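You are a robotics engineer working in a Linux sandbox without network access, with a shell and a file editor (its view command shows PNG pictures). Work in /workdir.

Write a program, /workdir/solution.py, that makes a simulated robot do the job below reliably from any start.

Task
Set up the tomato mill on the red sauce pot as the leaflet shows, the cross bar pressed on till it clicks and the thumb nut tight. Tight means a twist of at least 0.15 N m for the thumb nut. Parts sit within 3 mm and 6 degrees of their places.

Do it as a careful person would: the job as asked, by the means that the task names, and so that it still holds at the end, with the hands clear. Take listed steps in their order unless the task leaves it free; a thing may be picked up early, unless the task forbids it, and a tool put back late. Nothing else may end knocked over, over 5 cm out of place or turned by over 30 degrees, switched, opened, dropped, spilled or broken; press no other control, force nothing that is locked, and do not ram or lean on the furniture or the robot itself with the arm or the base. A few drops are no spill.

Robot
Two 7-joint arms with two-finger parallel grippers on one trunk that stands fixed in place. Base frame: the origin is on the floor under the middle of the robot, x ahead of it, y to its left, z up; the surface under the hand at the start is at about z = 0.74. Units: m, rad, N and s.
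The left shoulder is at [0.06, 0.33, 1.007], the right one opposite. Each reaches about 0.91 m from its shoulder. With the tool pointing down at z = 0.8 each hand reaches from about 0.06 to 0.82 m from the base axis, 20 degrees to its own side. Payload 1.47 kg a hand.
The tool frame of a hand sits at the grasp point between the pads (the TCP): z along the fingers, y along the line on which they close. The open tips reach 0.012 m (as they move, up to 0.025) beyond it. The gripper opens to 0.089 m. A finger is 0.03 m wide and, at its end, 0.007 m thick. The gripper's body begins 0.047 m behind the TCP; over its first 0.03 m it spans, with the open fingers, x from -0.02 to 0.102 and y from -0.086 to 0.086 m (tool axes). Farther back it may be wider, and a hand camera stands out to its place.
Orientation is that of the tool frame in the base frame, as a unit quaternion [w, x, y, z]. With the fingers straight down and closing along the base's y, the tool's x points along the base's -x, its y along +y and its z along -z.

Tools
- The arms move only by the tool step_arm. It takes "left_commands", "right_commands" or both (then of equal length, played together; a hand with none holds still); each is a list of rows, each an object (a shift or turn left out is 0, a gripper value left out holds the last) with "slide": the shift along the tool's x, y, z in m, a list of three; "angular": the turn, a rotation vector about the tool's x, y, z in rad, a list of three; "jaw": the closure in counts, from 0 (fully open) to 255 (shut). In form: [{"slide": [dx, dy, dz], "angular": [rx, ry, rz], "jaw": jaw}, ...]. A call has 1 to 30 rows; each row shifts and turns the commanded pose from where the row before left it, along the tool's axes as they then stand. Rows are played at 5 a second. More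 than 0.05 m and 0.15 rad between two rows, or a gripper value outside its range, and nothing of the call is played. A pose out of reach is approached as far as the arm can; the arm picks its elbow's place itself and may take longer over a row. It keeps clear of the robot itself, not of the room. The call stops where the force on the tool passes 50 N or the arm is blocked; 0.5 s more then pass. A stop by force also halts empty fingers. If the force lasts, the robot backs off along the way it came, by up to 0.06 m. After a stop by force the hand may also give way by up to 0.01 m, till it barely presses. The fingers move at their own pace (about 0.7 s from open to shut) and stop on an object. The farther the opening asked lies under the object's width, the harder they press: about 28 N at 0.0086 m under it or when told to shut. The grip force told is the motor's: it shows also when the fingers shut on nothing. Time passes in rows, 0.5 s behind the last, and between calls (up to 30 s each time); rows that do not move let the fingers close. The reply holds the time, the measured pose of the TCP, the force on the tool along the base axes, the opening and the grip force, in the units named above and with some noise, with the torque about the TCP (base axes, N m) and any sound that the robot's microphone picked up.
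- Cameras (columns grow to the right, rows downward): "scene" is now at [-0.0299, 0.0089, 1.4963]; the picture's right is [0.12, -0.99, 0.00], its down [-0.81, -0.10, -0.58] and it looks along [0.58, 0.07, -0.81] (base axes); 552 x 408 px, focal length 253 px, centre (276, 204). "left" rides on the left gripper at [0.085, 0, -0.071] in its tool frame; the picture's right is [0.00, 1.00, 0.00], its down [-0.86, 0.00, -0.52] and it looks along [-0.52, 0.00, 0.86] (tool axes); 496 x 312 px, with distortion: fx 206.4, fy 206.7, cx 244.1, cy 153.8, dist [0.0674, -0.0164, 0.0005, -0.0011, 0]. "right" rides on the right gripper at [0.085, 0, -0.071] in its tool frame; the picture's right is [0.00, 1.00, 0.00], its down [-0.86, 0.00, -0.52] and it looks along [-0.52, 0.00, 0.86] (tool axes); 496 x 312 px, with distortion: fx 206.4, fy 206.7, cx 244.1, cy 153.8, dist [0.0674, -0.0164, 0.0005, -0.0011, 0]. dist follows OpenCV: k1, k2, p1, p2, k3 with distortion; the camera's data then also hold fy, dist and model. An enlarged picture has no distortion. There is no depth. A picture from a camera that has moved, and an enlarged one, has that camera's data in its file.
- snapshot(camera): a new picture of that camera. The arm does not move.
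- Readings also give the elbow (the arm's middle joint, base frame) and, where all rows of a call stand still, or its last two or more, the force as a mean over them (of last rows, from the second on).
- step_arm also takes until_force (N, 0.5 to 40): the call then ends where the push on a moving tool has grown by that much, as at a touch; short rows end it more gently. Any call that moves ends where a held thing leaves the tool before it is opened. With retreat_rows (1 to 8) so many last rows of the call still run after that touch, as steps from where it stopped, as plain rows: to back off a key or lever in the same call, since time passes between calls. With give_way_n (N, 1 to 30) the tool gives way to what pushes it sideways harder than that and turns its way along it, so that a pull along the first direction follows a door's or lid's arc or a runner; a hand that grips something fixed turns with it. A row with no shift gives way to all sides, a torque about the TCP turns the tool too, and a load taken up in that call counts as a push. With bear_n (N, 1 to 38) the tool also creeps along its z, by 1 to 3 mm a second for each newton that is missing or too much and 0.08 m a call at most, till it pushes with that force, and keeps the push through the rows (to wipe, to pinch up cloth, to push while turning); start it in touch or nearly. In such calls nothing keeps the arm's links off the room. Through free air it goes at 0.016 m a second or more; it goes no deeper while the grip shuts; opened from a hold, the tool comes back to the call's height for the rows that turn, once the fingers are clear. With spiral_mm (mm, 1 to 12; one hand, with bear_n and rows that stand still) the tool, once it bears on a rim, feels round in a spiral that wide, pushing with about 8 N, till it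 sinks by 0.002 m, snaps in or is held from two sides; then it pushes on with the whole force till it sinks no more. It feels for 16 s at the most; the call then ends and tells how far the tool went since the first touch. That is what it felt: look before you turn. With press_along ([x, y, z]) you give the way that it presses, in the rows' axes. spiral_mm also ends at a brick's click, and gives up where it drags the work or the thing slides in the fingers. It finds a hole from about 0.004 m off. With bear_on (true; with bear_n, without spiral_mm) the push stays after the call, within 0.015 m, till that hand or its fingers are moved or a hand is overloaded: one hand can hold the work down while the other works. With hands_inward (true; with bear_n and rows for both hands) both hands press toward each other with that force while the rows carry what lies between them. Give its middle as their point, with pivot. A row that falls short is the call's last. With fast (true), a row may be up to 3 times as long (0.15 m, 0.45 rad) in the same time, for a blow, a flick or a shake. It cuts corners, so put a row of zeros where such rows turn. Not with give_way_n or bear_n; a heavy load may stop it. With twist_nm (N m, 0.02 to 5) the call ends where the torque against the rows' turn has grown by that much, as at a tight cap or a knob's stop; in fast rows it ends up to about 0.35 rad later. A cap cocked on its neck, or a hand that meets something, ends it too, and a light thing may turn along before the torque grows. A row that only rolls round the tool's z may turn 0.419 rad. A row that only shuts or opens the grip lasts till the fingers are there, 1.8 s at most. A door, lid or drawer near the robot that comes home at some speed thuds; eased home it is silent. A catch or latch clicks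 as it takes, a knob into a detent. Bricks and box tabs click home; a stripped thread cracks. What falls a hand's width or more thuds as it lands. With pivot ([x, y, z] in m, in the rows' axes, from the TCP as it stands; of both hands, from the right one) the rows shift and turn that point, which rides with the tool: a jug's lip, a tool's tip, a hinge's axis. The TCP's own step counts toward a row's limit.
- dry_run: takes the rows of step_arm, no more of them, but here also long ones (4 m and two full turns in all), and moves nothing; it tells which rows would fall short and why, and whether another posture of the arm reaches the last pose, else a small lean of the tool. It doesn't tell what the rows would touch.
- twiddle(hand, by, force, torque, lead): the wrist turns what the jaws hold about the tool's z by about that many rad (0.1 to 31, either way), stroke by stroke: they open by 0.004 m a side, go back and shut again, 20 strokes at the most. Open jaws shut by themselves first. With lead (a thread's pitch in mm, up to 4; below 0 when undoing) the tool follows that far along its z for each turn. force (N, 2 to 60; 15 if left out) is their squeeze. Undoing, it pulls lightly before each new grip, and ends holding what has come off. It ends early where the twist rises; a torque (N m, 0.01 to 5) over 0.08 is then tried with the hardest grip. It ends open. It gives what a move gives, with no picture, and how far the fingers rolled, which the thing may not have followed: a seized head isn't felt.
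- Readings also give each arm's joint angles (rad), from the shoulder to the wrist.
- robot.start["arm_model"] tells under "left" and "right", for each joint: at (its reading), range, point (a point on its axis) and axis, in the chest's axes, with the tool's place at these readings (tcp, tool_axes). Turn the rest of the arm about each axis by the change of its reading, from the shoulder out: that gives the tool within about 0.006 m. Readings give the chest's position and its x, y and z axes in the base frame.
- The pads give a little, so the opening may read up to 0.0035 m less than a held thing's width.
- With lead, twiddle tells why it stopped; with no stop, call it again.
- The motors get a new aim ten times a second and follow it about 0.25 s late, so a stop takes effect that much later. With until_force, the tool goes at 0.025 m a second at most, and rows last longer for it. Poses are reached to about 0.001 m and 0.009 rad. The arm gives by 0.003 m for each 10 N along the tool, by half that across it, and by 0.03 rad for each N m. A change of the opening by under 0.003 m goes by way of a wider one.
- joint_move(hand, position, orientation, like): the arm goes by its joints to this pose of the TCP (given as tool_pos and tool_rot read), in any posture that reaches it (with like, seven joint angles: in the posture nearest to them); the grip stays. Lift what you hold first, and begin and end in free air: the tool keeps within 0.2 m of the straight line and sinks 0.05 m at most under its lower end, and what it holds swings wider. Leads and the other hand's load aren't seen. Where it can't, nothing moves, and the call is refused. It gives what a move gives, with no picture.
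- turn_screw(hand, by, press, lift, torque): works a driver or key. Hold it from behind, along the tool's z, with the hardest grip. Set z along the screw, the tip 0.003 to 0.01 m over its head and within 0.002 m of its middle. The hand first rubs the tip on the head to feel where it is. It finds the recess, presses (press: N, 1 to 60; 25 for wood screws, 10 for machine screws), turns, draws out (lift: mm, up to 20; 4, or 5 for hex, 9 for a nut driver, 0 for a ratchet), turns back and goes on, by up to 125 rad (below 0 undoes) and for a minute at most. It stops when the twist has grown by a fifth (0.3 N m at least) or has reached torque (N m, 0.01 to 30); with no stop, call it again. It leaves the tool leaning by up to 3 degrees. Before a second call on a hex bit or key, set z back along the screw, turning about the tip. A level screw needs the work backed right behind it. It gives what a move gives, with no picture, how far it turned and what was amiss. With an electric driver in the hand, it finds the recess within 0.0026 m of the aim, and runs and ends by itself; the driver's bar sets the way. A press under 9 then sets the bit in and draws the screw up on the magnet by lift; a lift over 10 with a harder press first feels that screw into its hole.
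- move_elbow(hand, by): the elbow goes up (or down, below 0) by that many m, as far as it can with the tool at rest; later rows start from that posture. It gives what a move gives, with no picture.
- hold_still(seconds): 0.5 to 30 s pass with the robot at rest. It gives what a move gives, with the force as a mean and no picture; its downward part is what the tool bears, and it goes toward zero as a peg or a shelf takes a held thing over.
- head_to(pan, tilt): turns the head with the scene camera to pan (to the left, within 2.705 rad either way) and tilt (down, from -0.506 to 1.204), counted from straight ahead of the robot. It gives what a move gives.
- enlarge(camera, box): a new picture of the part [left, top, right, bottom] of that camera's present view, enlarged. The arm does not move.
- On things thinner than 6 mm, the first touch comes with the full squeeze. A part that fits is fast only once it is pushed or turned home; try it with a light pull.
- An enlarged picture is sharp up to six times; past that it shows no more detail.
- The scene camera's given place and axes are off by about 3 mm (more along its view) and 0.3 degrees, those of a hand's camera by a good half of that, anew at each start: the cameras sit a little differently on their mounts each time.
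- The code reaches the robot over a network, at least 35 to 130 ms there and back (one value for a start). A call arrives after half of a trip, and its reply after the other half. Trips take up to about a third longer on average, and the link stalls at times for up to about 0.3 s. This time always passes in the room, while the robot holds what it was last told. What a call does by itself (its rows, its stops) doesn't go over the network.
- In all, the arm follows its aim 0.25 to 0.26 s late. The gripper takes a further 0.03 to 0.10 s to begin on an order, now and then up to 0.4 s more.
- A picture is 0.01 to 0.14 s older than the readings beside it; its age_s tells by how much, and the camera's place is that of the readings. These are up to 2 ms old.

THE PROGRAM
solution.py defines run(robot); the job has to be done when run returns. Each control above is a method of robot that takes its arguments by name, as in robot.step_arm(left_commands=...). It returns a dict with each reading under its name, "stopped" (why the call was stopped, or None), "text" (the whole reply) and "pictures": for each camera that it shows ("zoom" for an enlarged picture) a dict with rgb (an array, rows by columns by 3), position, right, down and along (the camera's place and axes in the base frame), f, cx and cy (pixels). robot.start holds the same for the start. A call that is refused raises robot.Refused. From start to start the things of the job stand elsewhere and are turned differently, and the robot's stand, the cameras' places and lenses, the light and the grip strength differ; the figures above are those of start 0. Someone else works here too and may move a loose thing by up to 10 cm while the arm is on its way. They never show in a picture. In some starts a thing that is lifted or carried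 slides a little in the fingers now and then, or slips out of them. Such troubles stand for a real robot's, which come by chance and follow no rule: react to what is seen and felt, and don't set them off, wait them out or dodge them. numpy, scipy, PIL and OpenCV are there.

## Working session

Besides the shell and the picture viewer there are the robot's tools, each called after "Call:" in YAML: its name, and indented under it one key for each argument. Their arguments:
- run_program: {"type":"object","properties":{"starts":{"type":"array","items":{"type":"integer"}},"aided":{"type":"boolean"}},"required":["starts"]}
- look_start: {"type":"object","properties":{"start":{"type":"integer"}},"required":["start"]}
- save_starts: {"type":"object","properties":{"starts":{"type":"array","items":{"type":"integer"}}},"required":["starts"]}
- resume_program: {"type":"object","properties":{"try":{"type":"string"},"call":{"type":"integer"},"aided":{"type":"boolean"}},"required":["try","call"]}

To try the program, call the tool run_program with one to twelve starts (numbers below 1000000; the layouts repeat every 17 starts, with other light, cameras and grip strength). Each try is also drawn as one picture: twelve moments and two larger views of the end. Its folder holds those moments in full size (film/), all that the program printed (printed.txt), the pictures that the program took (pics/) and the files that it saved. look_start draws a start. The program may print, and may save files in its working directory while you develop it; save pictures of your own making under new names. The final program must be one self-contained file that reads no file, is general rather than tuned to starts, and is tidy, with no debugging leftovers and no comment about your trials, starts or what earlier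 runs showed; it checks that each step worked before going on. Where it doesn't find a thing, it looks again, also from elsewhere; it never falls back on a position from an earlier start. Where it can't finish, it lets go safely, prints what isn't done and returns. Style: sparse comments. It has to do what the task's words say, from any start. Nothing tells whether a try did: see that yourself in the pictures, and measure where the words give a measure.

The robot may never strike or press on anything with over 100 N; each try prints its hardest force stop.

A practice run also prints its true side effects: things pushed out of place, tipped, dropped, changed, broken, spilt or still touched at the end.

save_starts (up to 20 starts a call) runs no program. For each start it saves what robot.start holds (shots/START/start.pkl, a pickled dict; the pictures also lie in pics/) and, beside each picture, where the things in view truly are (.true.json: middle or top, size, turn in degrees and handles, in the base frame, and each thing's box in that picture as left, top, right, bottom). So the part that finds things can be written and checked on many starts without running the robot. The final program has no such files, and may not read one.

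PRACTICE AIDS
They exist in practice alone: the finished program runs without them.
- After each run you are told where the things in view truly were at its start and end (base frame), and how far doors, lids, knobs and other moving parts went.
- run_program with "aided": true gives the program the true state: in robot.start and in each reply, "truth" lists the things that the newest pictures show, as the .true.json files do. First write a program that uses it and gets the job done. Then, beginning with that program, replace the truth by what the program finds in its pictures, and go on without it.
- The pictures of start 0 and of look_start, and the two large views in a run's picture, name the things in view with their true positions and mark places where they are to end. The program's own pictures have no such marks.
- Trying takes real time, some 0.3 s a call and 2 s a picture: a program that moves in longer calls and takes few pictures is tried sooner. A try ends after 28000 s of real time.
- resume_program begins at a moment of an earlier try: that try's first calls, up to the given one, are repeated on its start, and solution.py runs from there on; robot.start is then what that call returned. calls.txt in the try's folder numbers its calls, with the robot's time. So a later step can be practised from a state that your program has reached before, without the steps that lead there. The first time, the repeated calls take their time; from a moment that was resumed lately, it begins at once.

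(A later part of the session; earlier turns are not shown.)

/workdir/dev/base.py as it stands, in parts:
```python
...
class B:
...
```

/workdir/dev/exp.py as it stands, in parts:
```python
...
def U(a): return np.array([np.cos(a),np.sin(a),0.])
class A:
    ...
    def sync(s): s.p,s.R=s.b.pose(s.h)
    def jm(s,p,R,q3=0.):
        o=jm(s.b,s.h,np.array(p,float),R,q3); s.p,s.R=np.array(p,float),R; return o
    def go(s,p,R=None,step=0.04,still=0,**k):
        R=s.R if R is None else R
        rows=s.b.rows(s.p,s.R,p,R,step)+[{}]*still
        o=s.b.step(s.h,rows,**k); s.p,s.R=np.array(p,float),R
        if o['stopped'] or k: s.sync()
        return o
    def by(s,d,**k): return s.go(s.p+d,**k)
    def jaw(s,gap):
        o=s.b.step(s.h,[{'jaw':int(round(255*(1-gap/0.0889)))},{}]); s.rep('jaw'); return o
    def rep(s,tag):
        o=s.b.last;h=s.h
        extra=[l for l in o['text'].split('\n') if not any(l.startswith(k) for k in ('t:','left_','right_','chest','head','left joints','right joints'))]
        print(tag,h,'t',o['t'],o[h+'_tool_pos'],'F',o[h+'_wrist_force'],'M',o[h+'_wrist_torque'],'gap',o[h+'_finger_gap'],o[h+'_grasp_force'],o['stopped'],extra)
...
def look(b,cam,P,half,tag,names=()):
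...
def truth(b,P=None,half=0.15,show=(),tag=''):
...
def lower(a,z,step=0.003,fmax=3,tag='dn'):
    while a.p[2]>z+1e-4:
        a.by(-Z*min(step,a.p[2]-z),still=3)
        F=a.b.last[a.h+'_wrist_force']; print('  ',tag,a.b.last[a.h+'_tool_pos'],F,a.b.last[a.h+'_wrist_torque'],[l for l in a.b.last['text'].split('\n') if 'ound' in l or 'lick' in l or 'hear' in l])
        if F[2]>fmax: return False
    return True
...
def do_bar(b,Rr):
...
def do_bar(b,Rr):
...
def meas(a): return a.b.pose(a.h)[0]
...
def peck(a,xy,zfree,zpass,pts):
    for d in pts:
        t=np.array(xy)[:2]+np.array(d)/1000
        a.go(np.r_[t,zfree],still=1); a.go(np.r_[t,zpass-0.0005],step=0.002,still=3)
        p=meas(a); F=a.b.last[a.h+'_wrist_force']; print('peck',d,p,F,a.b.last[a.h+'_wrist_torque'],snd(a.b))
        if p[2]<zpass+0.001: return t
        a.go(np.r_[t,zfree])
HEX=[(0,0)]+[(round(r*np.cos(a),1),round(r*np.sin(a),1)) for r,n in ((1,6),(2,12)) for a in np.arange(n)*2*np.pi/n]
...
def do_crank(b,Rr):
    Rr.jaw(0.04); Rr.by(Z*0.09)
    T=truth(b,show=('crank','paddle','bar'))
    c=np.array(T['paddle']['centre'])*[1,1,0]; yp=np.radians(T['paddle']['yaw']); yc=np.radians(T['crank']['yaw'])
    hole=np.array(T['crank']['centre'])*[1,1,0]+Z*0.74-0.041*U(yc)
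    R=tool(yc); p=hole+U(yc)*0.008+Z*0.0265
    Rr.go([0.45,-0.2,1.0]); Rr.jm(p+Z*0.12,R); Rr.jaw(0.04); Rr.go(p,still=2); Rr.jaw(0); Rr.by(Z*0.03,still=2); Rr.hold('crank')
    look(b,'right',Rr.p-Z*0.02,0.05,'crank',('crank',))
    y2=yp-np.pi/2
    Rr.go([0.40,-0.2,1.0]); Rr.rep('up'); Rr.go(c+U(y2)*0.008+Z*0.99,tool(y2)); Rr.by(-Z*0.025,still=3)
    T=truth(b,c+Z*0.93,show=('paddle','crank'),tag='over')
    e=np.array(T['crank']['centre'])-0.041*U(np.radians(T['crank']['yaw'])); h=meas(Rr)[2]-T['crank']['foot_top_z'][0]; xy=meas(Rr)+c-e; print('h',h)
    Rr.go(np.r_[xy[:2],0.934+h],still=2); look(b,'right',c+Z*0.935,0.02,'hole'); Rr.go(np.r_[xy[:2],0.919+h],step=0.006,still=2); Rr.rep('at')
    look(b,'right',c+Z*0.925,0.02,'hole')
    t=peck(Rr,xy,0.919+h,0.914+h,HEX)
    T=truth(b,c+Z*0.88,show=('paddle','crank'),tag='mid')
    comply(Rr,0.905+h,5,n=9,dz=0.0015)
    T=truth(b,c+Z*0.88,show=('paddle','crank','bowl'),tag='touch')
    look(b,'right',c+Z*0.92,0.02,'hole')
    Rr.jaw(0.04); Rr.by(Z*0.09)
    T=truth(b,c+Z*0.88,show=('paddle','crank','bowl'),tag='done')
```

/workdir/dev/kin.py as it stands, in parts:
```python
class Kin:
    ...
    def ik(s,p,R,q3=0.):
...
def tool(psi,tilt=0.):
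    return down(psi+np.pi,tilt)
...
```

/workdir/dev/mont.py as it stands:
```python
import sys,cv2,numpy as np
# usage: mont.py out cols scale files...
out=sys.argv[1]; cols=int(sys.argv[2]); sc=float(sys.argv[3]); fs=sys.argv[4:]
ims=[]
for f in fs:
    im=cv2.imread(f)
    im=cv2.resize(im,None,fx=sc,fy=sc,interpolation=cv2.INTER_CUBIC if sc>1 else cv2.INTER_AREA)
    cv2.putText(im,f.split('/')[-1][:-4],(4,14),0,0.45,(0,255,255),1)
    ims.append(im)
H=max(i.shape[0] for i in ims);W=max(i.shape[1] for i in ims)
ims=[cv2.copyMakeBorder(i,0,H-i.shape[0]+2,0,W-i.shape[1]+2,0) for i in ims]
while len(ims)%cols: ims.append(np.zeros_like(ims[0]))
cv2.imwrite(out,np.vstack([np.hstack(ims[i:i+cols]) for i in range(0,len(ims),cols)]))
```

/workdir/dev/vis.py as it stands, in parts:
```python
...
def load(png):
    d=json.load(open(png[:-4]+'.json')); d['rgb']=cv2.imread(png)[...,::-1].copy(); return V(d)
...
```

View /workdir/runs/018_start17/film.png

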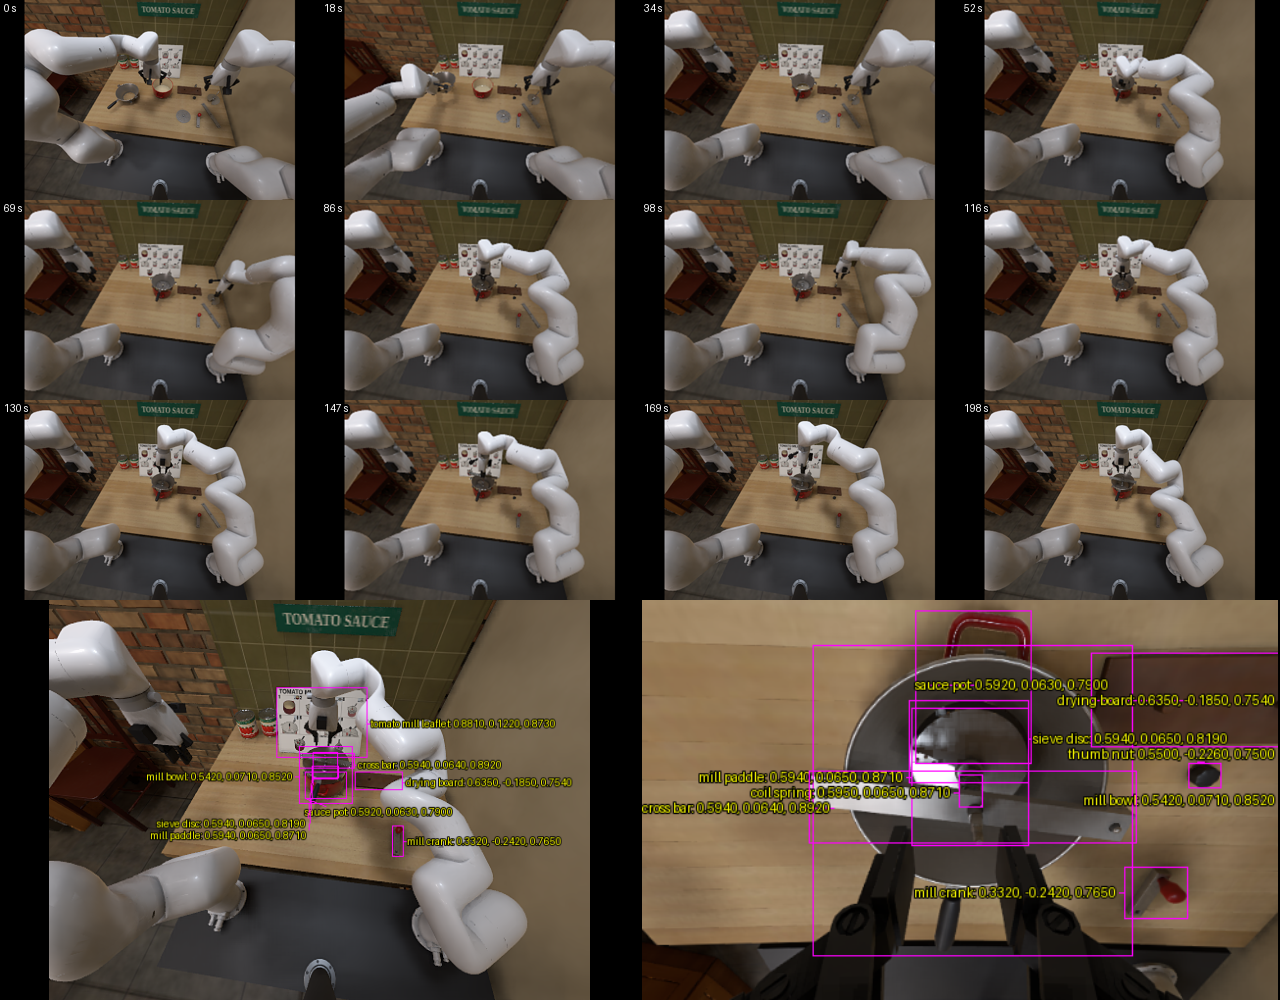

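```bash
cd /workdir; grep -n "" runs/018_start17/calls.txt | sed -n 135,150p; python3 - <<'EOF'
s=open('/workdir/dev/exp.py').read()
s=s.replace("Rr.go([0.45,-0.2,1.0]); Rr.jm(p+Z*0.12,R); Rr.jaw(0.04)","Rr.jm([0.45,-0.2,1.0],R,0.6); Rr.jm(p+Z*0.1,R,0.7); Rr.jaw(0.04)")
s=s.replace("Rr.go([0.40,-0.2,1.0]); Rr.rep('up'); Rr.go(c+U(y2)*0.008+Z*0.99,tool(y2))","Rr.jm([0.40,-0.2,1.0],R,0.6); Rr.rep('up'); Rr.jm(c+U(y2)*0.008+Z*0.99,tool(y2))")
s+='''
def do_nut(b,Rr):
    T=truth(b,show=('nut','paddle','crank'))
    c=np.array(T['paddle']['centre'])*[1,1,0]
    d=np.array(T['nut']['centre'])*[1,1,0]+Z*0.74
    R=tool(np.radians(13)); p=d+Z*0.029
    Rr.jm([0.55,-0.15,1.0],R,0.2); Rr.jm(p+Z*0.1,R,0.2); Rr.jaw(0.04); Rr.go(p,still=2); Rr.jaw(0); Rr.by(Z*0.03,still=2)
    look(b,'right',Rr.p-Z*0.02,0.03,'nut',('nut',))
    Rr.jm([0.55,-0.15,1.0],R,0.2); Rr.rep('up'); Rr.jm(c+Z*0.99,tool(np.radians(90))); Rr.by(-Z*0.022,still=3)
    T=truth(b,c+Z*0.93,show=('paddle','nut'),tag='over')
    e=np.array(T['nut']['centre']); h=meas(Rr)[2]-T['nut']['foot_top_z'][0]; xy=meas(Rr)+c-e; print('h',h)
    Rr.go(np.r_[xy[:2],0.933+h],still=2); look(b,'right',c+Z*0.935,0.02,'hole')
    lower(Rr,0.92+h,step=0.0015,fmax=3)
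    T=truth(b,c+Z*0.88,show=('paddle','crank','nut'),tag='mid')
    for i in range(5):
        b.last=b.r.twiddle(hand='right',by=12,lead=1,torque=0.25); Rr.sync(); Rr.rep('tw')
        T=truth(b,c+Z*0.88,show=('paddle','crank','nut','bowl'),tag='tw')
        look(b,'right',c+Z*0.925,0.03,'hole')
        if 'rose' in b.last['text'] or 'tight' in b.last['text']: break
'''
open('/workdir/dev/exp.py','w').write(s)
EOF
cat > dev/run1.py <<'EOF'
def run(robot):
    b=B(robot); 
    Rr=A(b,'right'); L=A(b,'left'); do_bar(b,Rr); do_crank(b,Rr); do_nut(b,Rr)
EOF
cat dev/base.py dev/kin.py dev/exp.py dev/run1.py > solution.py
```

```text
135:135 157.7 s step_arm
136:136 159.1 s step_arm
137:137 160.5 s step_arm
138:138 161.8 s step_arm
139:139 163.3 s step_arm
140:140 164.7 s step_arm
141:141 164.8 s enlarge
142:142 165.1 s enlarge
143:143 165.1 s enlarge
144:144 167.6 s step_arm
145:145 168.9 s step_arm
146:146 169.0 s snapshot
147:147 171.9 s step_arm
148:148 174.5 s joint_move
149:149 175.5 s step_arm
150:150 177.7 s step_arm
```

Call:
resume_program:
  try: "013_start17"
  call: 113
  aided: true

```text
start 17: the program ran to its end; ended at 476 s after 114 calls; force stops 0; side effects: none; picture: runs/019_start17/film.png
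truly, at the start (base frame, m): sauce pot middle [0.592, 0.063, 0.79], turned -6.0 degrees; mill bowl middle [0.451, 0.38, 0.788], turned 61.0 degrees; sieve disc middle [0.363, -0.13, 0.751], turned 104.0 degrees; mill paddle middle [0.557, -0.391, 0.8], turned 154.0 degrees; coil spring middle [0.693, -0.247, 0.757], turned 87.0 degrees; mill crank middle [0.332, -0.242, 0.765], turned -6.0 degrees; cross bar middle [0.402, -0.346, 0.744], turned 26.0 degrees; thumb nut middle [0.55, -0.226, 0.75], turned 13.0 degrees; drying board middle [0.635, -0.185, 0.754], turned -90.0 degrees
truly, at the end (base frame, m): sauce pot middle [0.592, 0.063, 0.79], turned -6.0 degrees; mill bowl middle [0.542, 0.07, 0.852], turned 82.0 degrees; sieve disc middle [0.592, 0.063, 0.819], turned 77.0 degrees; mill paddle middle [0.593, 0.063, 0.871], turned -137.0 degrees; mill crank middle [0.564, 0.095, 0.927], turned 133.0 degrees; cross bar middle [0.594, 0.063, 0.892], turned 82.0 degrees; thumb nut middle [0.593, 0.064, 0.93], turned -102.0 degrees; tomato mill leaflet middle [0.881, 0.122, 0.873], turned -87.0 degrees; drying board middle [0.635, -0.185, 0.754], turned -90.0 degrees
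0.0614, 0.9546] [0.5, -0.5, -0.3] [0.01, 0.0, 0.01] []
   dn [0.5957, 0.0613, 0.9533] [0.6, -0.6, 0.1] [-0.03, 0.0, 0.02] []
   dn [0.5945, 0.0619, 0.9518] [0.4, -0.2, 1.4] [-0.09, -0.01, -0.04] []
   dn [0.5952, 0.062, 0.9518] [-0.4, -0.1, 3.3] [-0.05, 0.11, -0.03] []
    mid paddle [0.594, 0.064, 0.871] yaw 90.0 tilt 1 [0.81, 0.932]
    mid crank [0.639, 0.065, 0.929] yaw 0.0 tilt 8 [0.896, 0.961]
    mid nut [0.595, 0.064, 0.934] yaw 90.0 tilt 1 [0.924, 0.943]
tw right t 289.3 [0.5955, 0.0642, 0.9501] F [0.5, 0.3, -0.7] M [-0.02, -0.01, -0.01] gap 0.0388 0.0 None ['fingers rolled: 12.008', 'strokes: 5']
    tw paddle [0.595, 0.064, 0.871] yaw 126.0 tilt 1 [0.81, 0.933]
    tw crank [0.631, 0.09, 0.928] yaw 36.0 tilt 8 [0.895, 0.96]
    tw nut [0.596, 0.064, 0.933] yaw 123.0 tilt 1 [0.923, 0.942]
    tw bowl [0.543, 0.07, 0.852] yaw 83.0 tilt 0 [0.804, 0.901]
tw right t 337.6 [0.5961, 0.0631, 0.9495] F [0.3, 0.3, -0.3] M [0.03, -0.05, 0.01] gap 0.0388 0.0 None ['fingers rolled: 12.008', 'strokes: 5']
    tw paddle [0.594, 0.063, 0.871] yaw -6.0 tilt 1 [0.811, 0.932]
    tw crank [0.589, 0.02, 0.928] yaw -97.0 tilt 8 [0.896, 0.959]
    tw nut [0.594, 0.063, 0.932] yaw 156.0 tilt 1 [0.922, 0.942]
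    tw bowl [0.543, 0.07, 0.852] yaw 83.0 tilt 0 [0.804, 0.901]
tw right t 386.7 [0.5951, 0.0622, 0.9504] F [-0.6, -0.4, 0.5] M [-0.02, 0.02, 0.03] gap 0.0393 0.1 None ['fingers rolled: 12.008', 'strokes: 6']
    tw paddle [0.594, 0.064, 0.872] yaw 12.0 tilt 1 [0.81, 0.933]
    tw crank [0.603, 0.02, 0.927] yaw -78.0 tilt 8 [0.894, 0.959]
    tw nut [0.595, 0.062, 0.931] yaw -171.0 tilt 1 [0.921, 0.941]
    tw bowl [0.542, 0.07, 0.852] yaw 83.0 tilt 0 [0.804, 0.901]
tw right t 435.3 [0.5947, 0.0627, 0.9504] F [-0.4, -2.4, 0.1] M [0.03, 0.0, 0.0] gap 0.0393 0.1 None ['fingers rolled: 12.008', 'strokes: 6']
    tw paddle [0.594, 0.064, 0.871] yaw -73.0 tilt 0 [0.811, 0.932]
    tw crank [0.552, 0.051, 0.928] yaw -163.0 tilt 7 [0.897, 0.959]
    tw nut [0.594, 0.064, 0.93] yaw -138.0 tilt 0 [0.921, 0.94]
    tw bowl [0.542, 0.07, 0.852] yaw 83.0 tilt 0 [0.804, 0.901]
tw right t 475.9 [0.5952, 0.0619, 0.9502] F [0.2, -0.4, -0.7] M [-0.03, 0.0, 0.03] gap 0.0389 0.0 None ['fingers rolled: 12.008', 'strokes: 5']
    tw paddle [0.593, 0.063, 0.871] yaw -137.0 tilt 0 [0.81, 0.932]
    tw crank [0.564, 0.095, 0.927] yaw 133.0 tilt 6 [0.897, 0.958]
    tw nut [0.593, 0.064, 0.93] yaw -102.0 tilt 0 [0.92, 0.939]
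    tw bowl [0.542, 0.07, 0.852] yaw 82.0 tilt 0 [0.804, 0.901]
```

```bash
cd /workdir; d=$(ls -d runs/* | tail -1); cat $d/printed.txt | cut -c1-170 | sed -n '/crank \[/,$p' | head -60; tail -1 $d/calls.txt; python3 dev/mont.py pics/a.png 5 0.6 $(ls $d/pics/*zoom.png | tail -22 | head -20)
```

```text
     crank [0.332, -0.242, 0.765] yaw -6.0 tilt 0 [0.74, 0.79]
     paddle [0.594, 0.064, 0.871] yaw 90.0 tilt 1 [0.81, 0.933]
     bar [0.593, 0.063, 0.892] yaw 82.0 tilt 0 [0.888, 0.896]
right jm err mm [-0.2 -0.7  0. ] mrad [-0.3 -6.  -1.3] [-0.02 -0.01  0.01  0.01  0.01 -0.   -0.01] None t 180.0
right jm err mm [-0.5 -0.5 -0.2] mrad [0.  0.  0.7] [ 0.03  0.01 -0.03  0.   -0.03 -0.01  0.02] None t 181.6
jaw right t 182.6 [0.299, -0.2387, 0.8666] F [0.1, 0.1, 0.6] M [0.01, -0.03, 0.03] gap 0.0396 0.1 None []
jaw right t 185.3 [0.3003, -0.2382, 0.7672] F [-0.6, 0.3, -1.2] M [-0.02, -0.02, -0.01] gap 0.022 22.4 None []
crank right t 188.1 [0.3001, -0.2397, 0.797] F [-0.3, -0.8, -1.3] M [-0.02, 0.11, -0.01] gap 0.022 22.3 None []
    crank mill crank [0.332, -0.243, 0.795] yaw -6.0 tilt 0 [0.77, 0.82]
right jm err mm [ 0.1 -0.2  0.1] mrad [ 2.  -0.1  2.7] [ 0.03  0.01 -0.02  0.   -0.01 -0.    0.01] None t 189.6
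up right t 189.6 [0.4001, -0.2002, 1.0001] F [0.7, 1.2, -1.4] M [0.01, 0.07, 0.0] gap 0.022 22.1 None []
right jm err mm [-0.1  0.5  0.1] mrad [4. 4. 0.] [-0.01  0.    0.03 -0.   -0.01  0.    0.01] None t 192.3
    over paddle [0.594, 0.064, 0.871] yaw 90.0 tilt 1 [0.81, 0.933]
    over crank [0.634, 0.064, 0.963] yaw 0.0 tilt 0 [0.938, 0.988]
h 0.027000000000000024
at right t 196.6 [0.6041, 0.0661, 0.9584] F [-0.8, -1.5, 13.6] M [-0.09, 0.2, 0.02] gap 0.022 21.3 None []
peck (0, 0) [0.6054 0.0658 0.9549] [0.1, -0.5, 15.4] [-0.01, 0.17, 0.02] []
peck (np.float64(1.0), np.float64(0.0)) [0.6051 0.0652 0.9435] [-3.4, -0.8, 0.9] [-0.02, 0.12, 0.04] []
peck (np.float64(0.5), np.float64(0.9)) [0.6038 0.0655 0.9408] [-1.7, -2.2, 0.2] [-0.05, 0.06, 0.05] []
    mid paddle [0.595, 0.065, 0.871] yaw 91.0 tilt 0 [0.811, 0.932]
    mid crank [0.639, 0.066, 0.935] yaw 0.0 tilt 9 [0.902, 0.969]
c [0.6037 0.0654 0.9407] -0.0 [-0.6, -0.9, 3.1] [-0.05, 0.03, 0.02] []
c [0.6037 0.0653 0.9405] -0.0 [-0.3, -1.3, 3.0] [-0.02, 0.07, 0.04] []
c [0.6039 0.0652 0.9403] -0.0 [-1.1, -1.4, 6.3] [-0.03, 0.02, 0.01] []
c [0.6044 0.0649 0.94  ] -0.0 [-0.8, -1.4, 5.7] [-0.05, 0.04, 0.03] []
c [0.6039 0.0648 0.9399] 0.11 [0.4, -0.5, 4.4] [-0.04, -0.04, 0.03] []
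c [0.6044 0.0645 0.9398] 0.11 [-0.9, -0.1, 7.6] [-0.08, 0.0, 0.03] []
c [0.6042 0.0646 0.936 ] -0.0 [0.0, -0.7, 3.1] [-0.02, -0.04, 0.05] []
c [0.6037 0.0645 0.9356] -0.0 [0.6, -0.3, 3.6] [-0.04, -0.07, 0.04] []
c [0.6035 0.0648 0.9348] -0.0 [0.9, -0.6, 3.6] [-0.03, -0.05, 0.08] []
    touch paddle [0.594, 0.065, 0.871] yaw 90.0 tilt 0 [0.811, 0.932]
    touch crank [0.638, 0.065, 0.93] yaw 0.0 tilt 9 [0.897, 0.963]
    touch bowl [0.542, 0.07, 0.852] yaw 83.0 tilt 0 [0.804, 0.901]
jaw right t 222.4 [0.6036, 0.0648, 0.9346] F [0.3, 0.0, -0.4] M [0.04, -0.01, 0.02] gap 0.0399 0.1 None []
    done paddle [0.595, 0.064, 0.871] yaw 90.0 tilt 1 [0.81, 0.932]
    done crank [0.639, 0.065, 0.93] yaw 0.0 tilt 8 [0.898, 0.962]
    done bowl [0.542, 0.07, 0.852] yaw 83.0 tilt 0 [0.804, 0.901]
     nut [0.55, -0.226, 0.75] yaw 13.0 tilt 0 [0.74, 0.759]
     paddle [0.595, 0.064, 0.871] yaw 90.0 tilt 1 [0.81, 0.932]
     crank [0.639, 0.065, 0.93] yaw 0.0 tilt 8 [0.898, 0.962]
right jm err mm [-0.6  0.2  0.4] mrad [ 2.2 -1.8 -4.5] [ 0.02 -0.   -0.03  0.    0.01 -0.   -0.  ] None t 226.2
right jm err mm [ 0.  -0.4 -0.1] mrad [ 1.8  2.2 -4.5] [ 0.01  0.   -0.01 -0.    0.    0.   -0.  ] None t 227.4
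jaw right t 228.3 [0.5503, -0.2258, 0.869] F [0.3, 0.4, -0.2] M [-0.01, -0.03, 0.04] gap 0.0399 0.0 None []
jaw right t 231.1 [0.5486, -0.2259, 0.768] F [0.4, 0.1, -0.2] M [0.03, -0.02, -0.01] gap 0.0261 22.0 None []
    nut thumb nut [0.55, -0.225, 0.779] yaw 13.0 tilt 1 [0.769, 0.788]
right jm err mm [ 0.2 -0.4  0.1] mrad [ 2.4 -3.7  3.7] [-0.03 -0.    0.04  0.   -0.   -0.   -0.  ] None t 234.5
up right t 234.5 [0.5502, -0.1504, 1.0001] F [0.6, -0.7, -0.8] M [0.03, -0.01, 0.02] gap 0.0261 22.1 None []
right jm err mm [ 0.2 -0.5 -0.8] mrad [-1.4 -1.4 -1.4] [-0.01 -0.    0.01  0.01 -0.01 -0.    0.01] None t 236.5
    over paddle [0.595, 0.064, 0.871] yaw 90.0 tilt 1 [0.81, 0.932]
    over nut [0.596, 0.064, 0.95] yaw 90.0 tilt 1 [0.94, 0.959]
h 0.027800000000000047
   dn [0.5952, 0.0612, 0.9582] [0.3, 0.2, 0.1] [0.05, -0.01, -0.01] []
   dn [0.5962, 0.0615, 0.9571] [0.7, -0.6, -0.6] [0.01, 0.03, 0.02] []
   dn [0.5957, 0.0615, 0.9557] [0.3, 1.0, -0.3] [0.0, 0.02, 0.0] []
   dn [0.5959, 0.0614, 0.9546] [0.5, -0.5, -0.3] [0.01, 0.0, 0.01] []
   dn [0.5957, 0.0613, 0.9533] [0.6, -0.6, 0.1] [-0.03, 0.0, 0.02] []
   dn [0.5945, 0.0619, 0.9518] [0.4, -0.2, 1.4] [-0.09, -0.01, -0.04] []
   dn [0.5952, 0.062, 0.9518] [-0.4, -0.1, 3.3] [-0.05, 0.11, -0.03] []
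    mid paddle [0.594, 0.064, 0.871] yaw 90.0 tilt 1 [0.81, 0.932]
    mid crank [0.639, 0.065, 0.929] yaw 0.0 tilt 8 [0.896, 0.961]
227 476.1 s enlarge
```

View /workdir/pics/a.png

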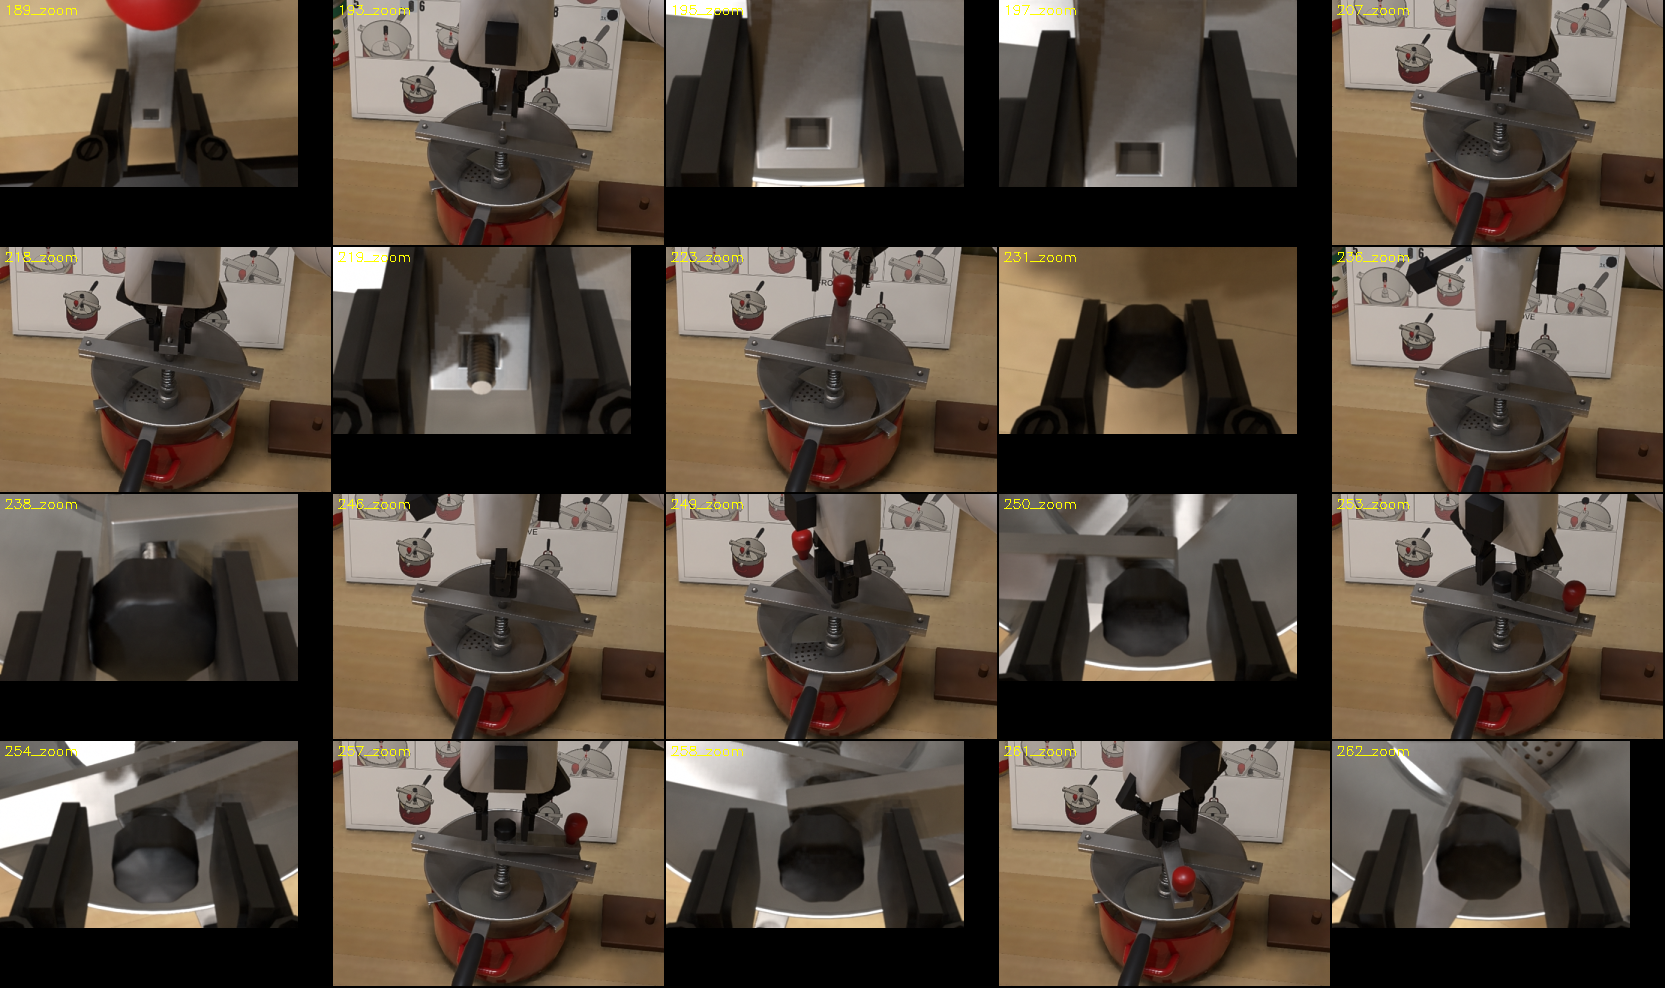

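```bash
cd /workdir
python3 - <<'EOF'
s=open('/workdir/dev/exp.py').read()
s=s.replace("Rr.go(np.r_[xy[:2],0.934+h],still=2); look(b,'right',c+Z*0.935,0.02,'hole'); Rr.go(np.r_[xy[:2],0.919+h],step=0.006,still=2); Rr.rep('at')",
"xy=peck(Rr,xy,0.933+h,0.9275+h,[(1.5*u,1.5*v) for u,v in HEX]); Rr.go(np.r_[xy[:2],0.920+h],step=0.004,still=2); Rr.rep('at')")
s=s.replace("t=peck(Rr,xy,0.919+h,0.914+h,HEX)","t=peck(Rr,xy,0.919+h,0.9135+h,HEX)")
s=s.replace("""    for i in range(5):
        b.last=b.r.twiddle(hand='right',by=12,""","""    L=A(b,'left'); phi=np.radians(120); R=tool(phi+np.pi,np.radians(85)); p=c+U(phi)*0.095+Z*0.94
    L.jm(p+U(phi)*0.08+Z*0.02,R); L.jaw(0); L.go(p,still=2); L.rep('post'); b.r.snapshot(camera='left')
    for i in range(6):
        b.last=b.r.twiddle(hand='right',by=9,""")
s=s.replace("""        look(b,'right',c+Z*0.925,0.03,'hole')
        if 'rose' in b.last['text'] or 'tight' in b.last['text']: break""","""        look(b,'left',c+Z*0.925,0.04,'hole'); L.rep('L')
        if 'fingers rolled: 9' not in b.last['text'] and 'fingers rolled: 8.9' not in b.last['text']: print(b.last['text']); break""")
open('/workdir/dev/exp.py','w').write(s)
EOF
cat dev/base.py dev/kin.py dev/exp.py dev/run1.py > solution.py
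cat > /tmp/a.py <<'EOF'
exec(open('/workdir/dev/base.py').read()); exec(open('/workdir/dev/kin.py').read())
import json
s=pickle.load(open('shots/0/start.pkl','rb')); k=Kin(s,'left')
np.set_printoptions(precision=3,suppress=True,linewidth=150)
c=np.array([0.594,0.064,0]); Z=np.array([0,0,1.])
def U(a): return np.array([np.cos(a),np.sin(a),0.])
phi=np.radians(120); R=tool(phi+np.pi,np.radians(85)); p=c+U(phi)*0.095+Z*0.94
print(R)
for q3 in (0,0.5,-0.5,1,-1): print(k.ik(p+U(phi)*0.08+Z*0.02,R,q3),k.ik(p,R,q3))
print(s['arm_model']['left'])
import glob
for f in sorted(glob.glob('runs/00[89]_*/survey.pkl')):
    T=pickle.load(open(f,'rb'))['truth']; t=T['sauce pot']; c=np.array(t['centre'])
    print(int(f.split('start')[1][:2])%17,c[:2],t['yaw'],'R %.3f L %.3f'%(np.hypot(c[0]-.06,c[1]+.33),np.hypot(c[0]-.06,c[1]-.33)),[ (n.split()[-1],T[n]['centre'][:2]) for n in T if 'leaflet' in n or 'bowl' in n or 'board' in n])
EOF
python3 /tmp/a.py
```

```text
[[ 0.044 -0.866  0.498]
 [-0.075 -0.5   -0.863]
 [ 0.996  0.    -0.087]]
[-0.248  0.018  0.     2.577  1.762  1.354 -2.604] [-0.02   0.162  0.     2.46   1.975  1.251 -2.665]
[-0.747  0.02   0.5    2.577  1.759  1.345 -2.605] [-0.509  0.185  0.5    2.454  1.944  1.177 -2.692]
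[ 0.25   0.02  -0.5    2.577  1.766  1.363 -2.602] [ 0.47   0.182 -0.5    2.466  2.008  1.323 -2.637]
[-1.244  0.033  1.     2.576  1.752  1.328 -2.608] [-0.988  0.298  1.     2.443  1.89   1.039 -2.738]
[ 0.748  0.032 -1.     2.578  1.773  1.378 -2.6  ] [ 0.954  0.284 -1.     2.478  2.069  1.446 -2.584]
{'at': [0.57386, -0.12671, 0.14451, 1.88862, 0.01833, 1.37776, -2.42775], 'range': [[-3.05433, 3.05433], [-2.02458, 2.05949], [-3.05433, 3.05433], [-0.05236, 3.15905], [-3.05433, 3.05433], [-1.65806, 3.10669], [-3.05433, 3.05433]], 'point': [[0.06, 0.33, 0.0], [0.06, 0.33, 0.0], [0.0289, 0.3501, 0.2907], [0.0681, 0.3158, 0.2972], [0.3325, 0.0849, 0.3078], [0.3325, 0.0849, 0.3078], [0.39, 0.0351, 0.2108]], 'axis': [[0.0, 0.0, -1.0], [0.5428, 0.8398, 0.0], [0.1061, -0.0686, -0.992], [0.6572, 0.7535, 0.0182], [-0.742, 0.6425, 0.1913], [0.6546, 0.756, 0.0002], [-0.0005, 0.0002, 1.0]], 'slides': [False, False, False, False, False, False, False], 'tcp': [0.3901, 0.0351, 0.061], 'tool_axes': [[-1.0, -0.0002, -0.0005], [-0.0002, 1.0, -0.0002], [0.0005, -0.0002, -1.0]]}
0 [0.592 0.063] -6.0 R 0.661 L 0.595 [('bowl', [0.451, 0.38])]
1 [0.664 0.075] -1.0 R 0.727 L 0.656 [('bowl', [0.619, 0.381])]
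2 [0.61 0.08] 0.0 R 0.686 L 0.604 [('bowl', [0.629, 0.387])]
3 [0.616 0.065] -3.0 R 0.682 L 0.616 [('bowl', [0.673, 0.363])]
4 [0.579 0.031] 1.0 R 0.632 L 0.599 [('bowl', [0.474, 0.352])]
5 [0.63 0.08] -7.0 R 0.702 L 0.622 [('bowl', [0.503, 0.406])]
6 [ 0.554 -0.028] -1.0 R 0.579 L 0.610 [('bowl', [0.503, 0.296])]
7 [0.571 0.041] -4.0 R 0.631 L 0.587 [('bowl', [0.661, 0.352])]
8 [0.56 0.08] 0.0 R 0.647 L 0.559 [('bowl', [0.568, 0.362])]
9 [ 0.686 -0.107] -5.0 R 0.665 L 0.763 [('bowl', [0.691, 0.161])]
10 [0.459 0.029] -171.0 R 0.537 L 0.500 [('bowl', [0.608, 0.337])]
11 [0.548 0.032] -176.0 R 0.608 L 0.572 [('bowl', [0.616, 0.402])]
12 [0.725 0.113] 180.0 R 0.799 L 0.700 [('bowl', [0.557, 0.397])]
13 [ 0.65  -0.028] -95.0 R 0.663 L 0.690 [('bowl', [0.562, 0.316])]
14 [0.548 0.092] 0.0 R 0.645 L 0.543 [('bowl', [0.525, 0.388])]
15 [0.635 0.008] 4.0 R 0.667 L 0.659 [('bowl', [0.495, 0.297])]
16 [0.533 0.078] -4.0 R 0.625 L 0.536 [('bowl', [0.533, 0.378])]
```

Call:
resume_program:
  try: "013_start17"
  call: 113
  aided: true

```text
start 17: the program ran to its end; ended at 431 s after 109 calls; force stops 0; side effects: none; picture: runs/020_start17/film.png
truly, at the start (base frame, m): sauce pot middle [0.592, 0.063, 0.79], turned -6.0 degrees; mill bowl middle [0.451, 0.38, 0.788], turned 61.0 degrees; sieve disc middle [0.363, -0.13, 0.751], turned 104.0 degrees; mill paddle middle [0.557, -0.391, 0.8], turned 154.0 degrees; coil spring middle [0.693, -0.247, 0.757], turned 87.0 degrees; mill crank middle [0.332, -0.242, 0.765], turned -6.0 degrees; cross bar middle [0.402, -0.346, 0.744], turned 26.0 degrees; thumb nut middle [0.55, -0.226, 0.75], turned 13.0 degrees; drying board middle [0.635, -0.185, 0.754], turned -90.0 degrees
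truly, at the end (base frame, m): sauce pot middle [0.592, 0.063, 0.79], turned -6.0 degrees; mill bowl middle [0.539, 0.068, 0.852], turned 83.0 degrees; sieve disc middle [0.59, 0.061, 0.819], turned 79.0 degrees; mill paddle middle [0.591, 0.061, 0.871], turned -140.0 degrees; coil spring middle [0.59, 0.061, 0.871], turned -143.0 degrees; mill crank middle [0.561, 0.09, 0.931], turned 136.0 degrees; cross bar middle [0.591, 0.062, 0.892], turned 83.0 degrees; thumb nut middle [0.591, 0.062, 0.928], turned 135.0 degrees; tomato mill leaflet middle [0.881, 0.122, 0.873], turned -87.0 degrees; drying board middle [0.635, -0.185, 0.754], turned -90.0 degrees
.062, 0.93] yaw -8.0 tilt 1 [0.92, 0.94]
    tw bowl [0.54, 0.069, 0.852] yaw 82.0 tilt 0 [0.804, 0.901]
L left t 353.7 [0.5456, 0.1459, 0.9407] F [-0.4, 0.2, -0.6] M [0.02, -0.02, 0.01] gap 0.0 18.1 None ['fingers rolled: 9.006', 'strokes: 5']
tw right t 393.2 [0.5908, 0.0615, 0.9468] F [-0.7, 0.0, -0.1] M [0.01, 0.02, 0.01] gap 0.0393 0.1 None ['fingers rolled: 9.006', 'strokes: 5']
    tw paddle [0.591, 0.061, 0.871] yaw -135.0 tilt 1 [0.81, 0.932]
    tw crank [0.56, 0.091, 0.928] yaw 136.0 tilt 5 [0.898, 0.957]
    tw nut [0.591, 0.062, 0.929] yaw -159.0 tilt 1 [0.919, 0.938]
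    tw bowl [0.54, 0.069, 0.852] yaw 83.0 tilt 0 [0.804, 0.901]
L left t 393.2 [0.5456, 0.1459, 0.9407] F [-0.3, -0.3, -1.0] M [0.01, -0.02, 0.0] gap 0.0 18.1 None ['fingers rolled: 9.006', 'strokes: 5']
tw right t 430.6 [0.5906, 0.0605, 0.9454] F [-0.6, -0.3, -0.3] M [0.0, 0.0, 0.03] gap 0.0378 0.0 the twist at the wrist rose to the torque asked for ['fingers rolled: 6.545', 'strokes: 5', 'stopped: the twist at the wrist rose to the torque asked for']
    tw paddle [0.591, 0.061, 0.871] yaw -140.0 tilt 0 [0.811, 0.932]
    tw crank [0.561, 0.09, 0.931] yaw 136.0 tilt 0 [0.905, 0.956]
    tw nut [0.591, 0.062, 0.928] yaw 135.0 tilt 0 [0.918, 0.937]
    tw bowl [0.539, 0.068, 0.852] yaw 83.0 tilt 0 [0.804, 0.901]
L left t 430.6 [0.5458, 0.1459, 0.9406] F [0.4, 0.8, 0.2] M [0.02, -0.04, 0.01] gap 0.0 17.7 the twist at the wrist rose to the torque asked for ['fingers rolled: 6.545', 'strokes: 5', 'stopped: the twist at the wrist rose to the torque asked for']
t: 430.6
left_tool_pos: [0.5458, 0.1459, 0.9406]
left_tool_rot: [0.337, 0.638, -0.37, 0.586]
left_wrist_force: [0.4, 0.8, 0.2]
left_mean force: [0.06, 0.1, -0.24]
left_wrist_torque: [0.02, -0.04, 0.01]
left_finger_gap: 0.0
left_grasp_force: 17.7
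left_joint angles: [-0.105, 0.159, 0.087, 2.461, 1.972, 1.237, -2.674]
left_elbow: [0.1548, 0.3352, 1.2901]
right_tool_pos: [0.5906, 0.0605, 0.9454]
right_tool_rot: [-0.012, 0.974, -0.227, -0.012]
right_wrist_force: [-0.6, -0.3, -0.3]
right_mean force: [0.16, -0.17, -0.03]
right_wrist_torque: [0.0, 0.0, 0.03]
right_finger_gap: 0.0378
right_grasp_force: 0.0
right_joint angles: [0.609, 0.712, 0.024, 1.089, 0.019, 1.339, 1.08]
right_elbow: [0.2505, -0.1964, 1.1939]
chest position: [-0.0, -0.0001, 1.007]
chest axes: [[1.0, 0.0, 0.0], [0.0, 1.0, 0.0], [0.0, 0.0, 1.0]]
head pan, tilt: [0.124, 0.955]
fingers rolled: 6.545
strokes: 5
stopped: the twist at the wrist rose to the torque asked for
```

```bash
cd /workdir; d=$(ls -d runs/* | tail -1); cat $d/printed.txt | cut -c1-150 | sed -n '/over crank/,$p' | grep -v "^   dn\|jm err" | head -60; tail -1 $d/calls.txt; python3 dev/mont.py pics/a.png 4 0.7 $(ls $d/pics/*.png | tail -8)
```

```text
    over crank [0.632, 0.062, 0.965] yaw 0.0 tilt 0 [0.94, 0.99]
h 0.025800000000000045
peck (0.0, 0.0) [0.6016 0.0629 0.9526] [-0.8, 0.3, -0.3] [0.01, 0.08, 0.04] []
at right t 195.7 [0.6012, 0.0628, 0.9471] F [-0.7, 0.4, -0.7] M [0.0, 0.04, 0.03] gap 0.0221 22.2 None []
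peck (0, 0) [0.6019 0.0628 0.9387] [0.5, -0.8, -1.1] [0.02, 0.01, -0.02] []
    mid paddle [0.593, 0.063, 0.871] yaw 90.0 tilt 1 [0.81, 0.933]
    mid crank [0.634, 0.063, 0.938] yaw 0.0 tilt 0 [0.913, 0.963]
c [0.6017 0.0626 0.9367] -0.11 [-0.2, 0.3, -1.1] [0.01, 0.03, 0.0] []
c [0.602  0.0617 0.9352] -0.11 [0.3, 0.0, -1.4] [0.03, 0.07, -0.01] []
c [0.602  0.0617 0.9339] -0.11 [0.4, -0.6, -1.0] [0.02, 0.07, -0.03] []
c [0.6028 0.062  0.9326] -0.11 [0.1, 0.4, 0.1] [0.01, 0.06, -0.01] []
c [0.6026 0.0618 0.9316] -0.11 [-0.6, -0.2, 0.5] [0.02, 0.05, 0.01] []
c [0.6028 0.062  0.9316] -0.11 [0.6, -0.7, 2.0] [0.03, 0.09, 0.03] []
c [0.6025 0.062  0.9315] -0.11 [-0.3, -0.6, 4.0] [0.04, 0.05, -0.01] []
c [0.6024 0.062  0.9315] -0.12 [-0.2, 0.6, 5.9] [0.01, 0.05, -0.04] []
c [0.6023 0.062  0.9315] -0.12 [-0.8, 0.1, 4.4] [0.03, 0.11, 0.02] []
    touch paddle [0.593, 0.063, 0.871] yaw 90.0 tilt 1 [0.81, 0.932]
    touch crank [0.634, 0.062, 0.931] yaw 0.0 tilt 0 [0.906, 0.956]
    touch bowl [0.541, 0.069, 0.852] yaw 82.0 tilt 0 [0.804, 0.901]
jaw right t 213.1 [0.6022, 0.062, 0.9316] F [-0.6, 0.1, 0.7] M [0.0, -0.02, -0.01] gap 0.0399 0.0 None []
    done paddle [0.593, 0.063, 0.871] yaw 91.0 tilt 1 [0.81, 0.932]
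    done crank [0.637, 0.063, 0.927] yaw 1.0 tilt 6 [0.896, 0.958]
    done bowl [0.541, 0.069, 0.852] yaw 82.0 tilt 0 [0.804, 0.901]
     nut [0.55, -0.226, 0.75] yaw 13.0 tilt 0 [0.74, 0.759]
     paddle [0.593, 0.063, 0.871] yaw 91.0 tilt 1 [0.81, 0.932]
     crank [0.637, 0.063, 0.927] yaw 1.0 tilt 6 [0.896, 0.958]
jaw right t 220.4 [0.5505, -0.2251, 0.8689] F [0.2, 0.2, 0.6] M [0.0, -0.02, -0.02] gap 0.0399 0.0 None []
jaw right t 223.1 [0.5492, -0.2258, 0.7683] F [0.5, -1.1, 0.2] M [0.04, -0.01, -0.01] gap 0.026 22.1 None []
    nut thumb nut [0.55, -0.226, 0.783] yaw 13.0 tilt 1 [0.773, 0.793]
up right t 226.7 [0.5505, -0.1504, 1.0001] F [0.2, 0.2, 0.1] M [-0.04, 0.02, 0.02] gap 0.026 21.6 None []
    over paddle [0.593, 0.063, 0.871] yaw 91.0 tilt 1 [0.81, 0.932]
    over nut [0.593, 0.062, 0.95] yaw 90.0 tilt 1 [0.94, 0.96]
h 0.028200000000000003
    mid paddle [0.592, 0.063, 0.871] yaw 91.0 tilt 1 [0.81, 0.933]
    mid crank [0.635, 0.063, 0.927] yaw 1.0 tilt 7 [0.896, 0.958]
    mid nut [0.592, 0.062, 0.934] yaw 90.0 tilt 1 [0.924, 0.943]
jaw left t 245.5 [0.5055, 0.2147, 0.9603] F [-0.7, -0.3, 0.0] M [-0.01, -0.01, 0.0] gap 0.0 18.3 None []
post left t 247.1 [0.5457, 0.1455, 0.9407] F [-0.1, -0.9, 0.1] M [-0.01, 0.05, 0.0] gap 0.0 17.9 None []
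tw right t 276.6 [0.5913, 0.0625, 0.9509] F [0.2, -0.2, -0.6] M [0.01, 0.03, 0.01] gap 0.0387 0.1 None ['fingers rolled: 9.006', 'strokes: 4']
    tw paddle [0.592, 0.063, 0.871] yaw -98.0 tilt 1 [0.81, 0.933]
    tw crank [0.549, 0.069, 0.927] yaw 173.0 tilt 7 [0.896, 0.958]
    tw nut [0.591, 0.063, 0.933] yaw -65.0 tilt 1 [0.923, 0.943]
    tw bowl [0.54, 0.069, 0.852] yaw 82.0 tilt 0 [0.804, 0.901]
L left t 276.6 [0.5456, 0.1459, 0.9407] F [0.1, 0.6, 0.7] M [-0.02, -0.01, 0.0] gap 0.0 17.6 None ['fingers rolled: 9.006', 'strokes: 4']
tw right t 314.9 [0.5921, 0.0629, 0.9496] F [0.0, -0.2, -0.5] M [0.03, 0.03, 0.01] gap 0.0398 0.1 None ['fingers rolled: 9.006', 'strokes: 4']
    tw paddle [0.591, 0.062, 0.871] yaw -134.0 tilt 1 [0.81, 0.933]
    tw crank [0.559, 0.092, 0.927] yaw 136.0 tilt 8 [0.895, 0.959]
    tw nut [0.591, 0.063, 0.932] yaw 144.0 tilt 1 [0.922, 0.941]
    tw bowl [0.54, 0.069, 0.852] yaw 82.0 tilt 0 [0.804, 0.901]
L left t 314.9 [0.5456, 0.1459, 0.9407] F [-0.7, 0.5, 0.3] M [0.01, 0.02, 0.04] gap 0.0 17.8 None ['fingers rolled: 9.006', 'strokes: 4']
tw right t 353.7 [0.5917, 0.0624, 0.9484] F [0.7, 1.1, 0.8] M [-0.05, -0.02, -0.02] gap 0.0391 0.1 None ['fingers rolled: 9.006', 'strokes: 5']
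    tw paddle [0.591, 0.061, 0.871] yaw -134.0 tilt 1 [0.81, 0.932]
    tw crank [0.559, 0.09, 0.927] yaw 136.0 tilt 8 [0.895, 0.959]
    tw nut [0.591, 0.062, 0.93] yaw -8.0 tilt 1 [0.92, 0.94]
    tw bowl [0.54, 0.069, 0.852] yaw 82.0 tilt 0 [0.804, 0.901]
L left t 353.7 [0.5456, 0.1459, 0.9407] F [-0.4, 0.2, -0.6] M [0.02, -0.02, 0.01] gap 0.0 18.1 None ['fingers rolled: 9.006', 'strokes: 5']
tw right t 393.2 [0.5908, 0.0615, 0.9468] F [-0.7, 0.0, -0.1] M [0.01, 0.02, 0.01] gap 0.0393 0.1 None ['fingers rolled: 9.006', 'strokes: 5']
    tw paddle [0.591, 0.061, 0.871] yaw -135.0 tilt 1 [0.81, 0.932]
    tw crank [0.56, 0.091, 0.928] yaw 136.0 tilt 5 [0.898, 0.957]
    tw nut [0.591, 0.062, 0.929] yaw -159.0 tilt 1 [0.919, 0.938]
222 430.8 s enlarge
```

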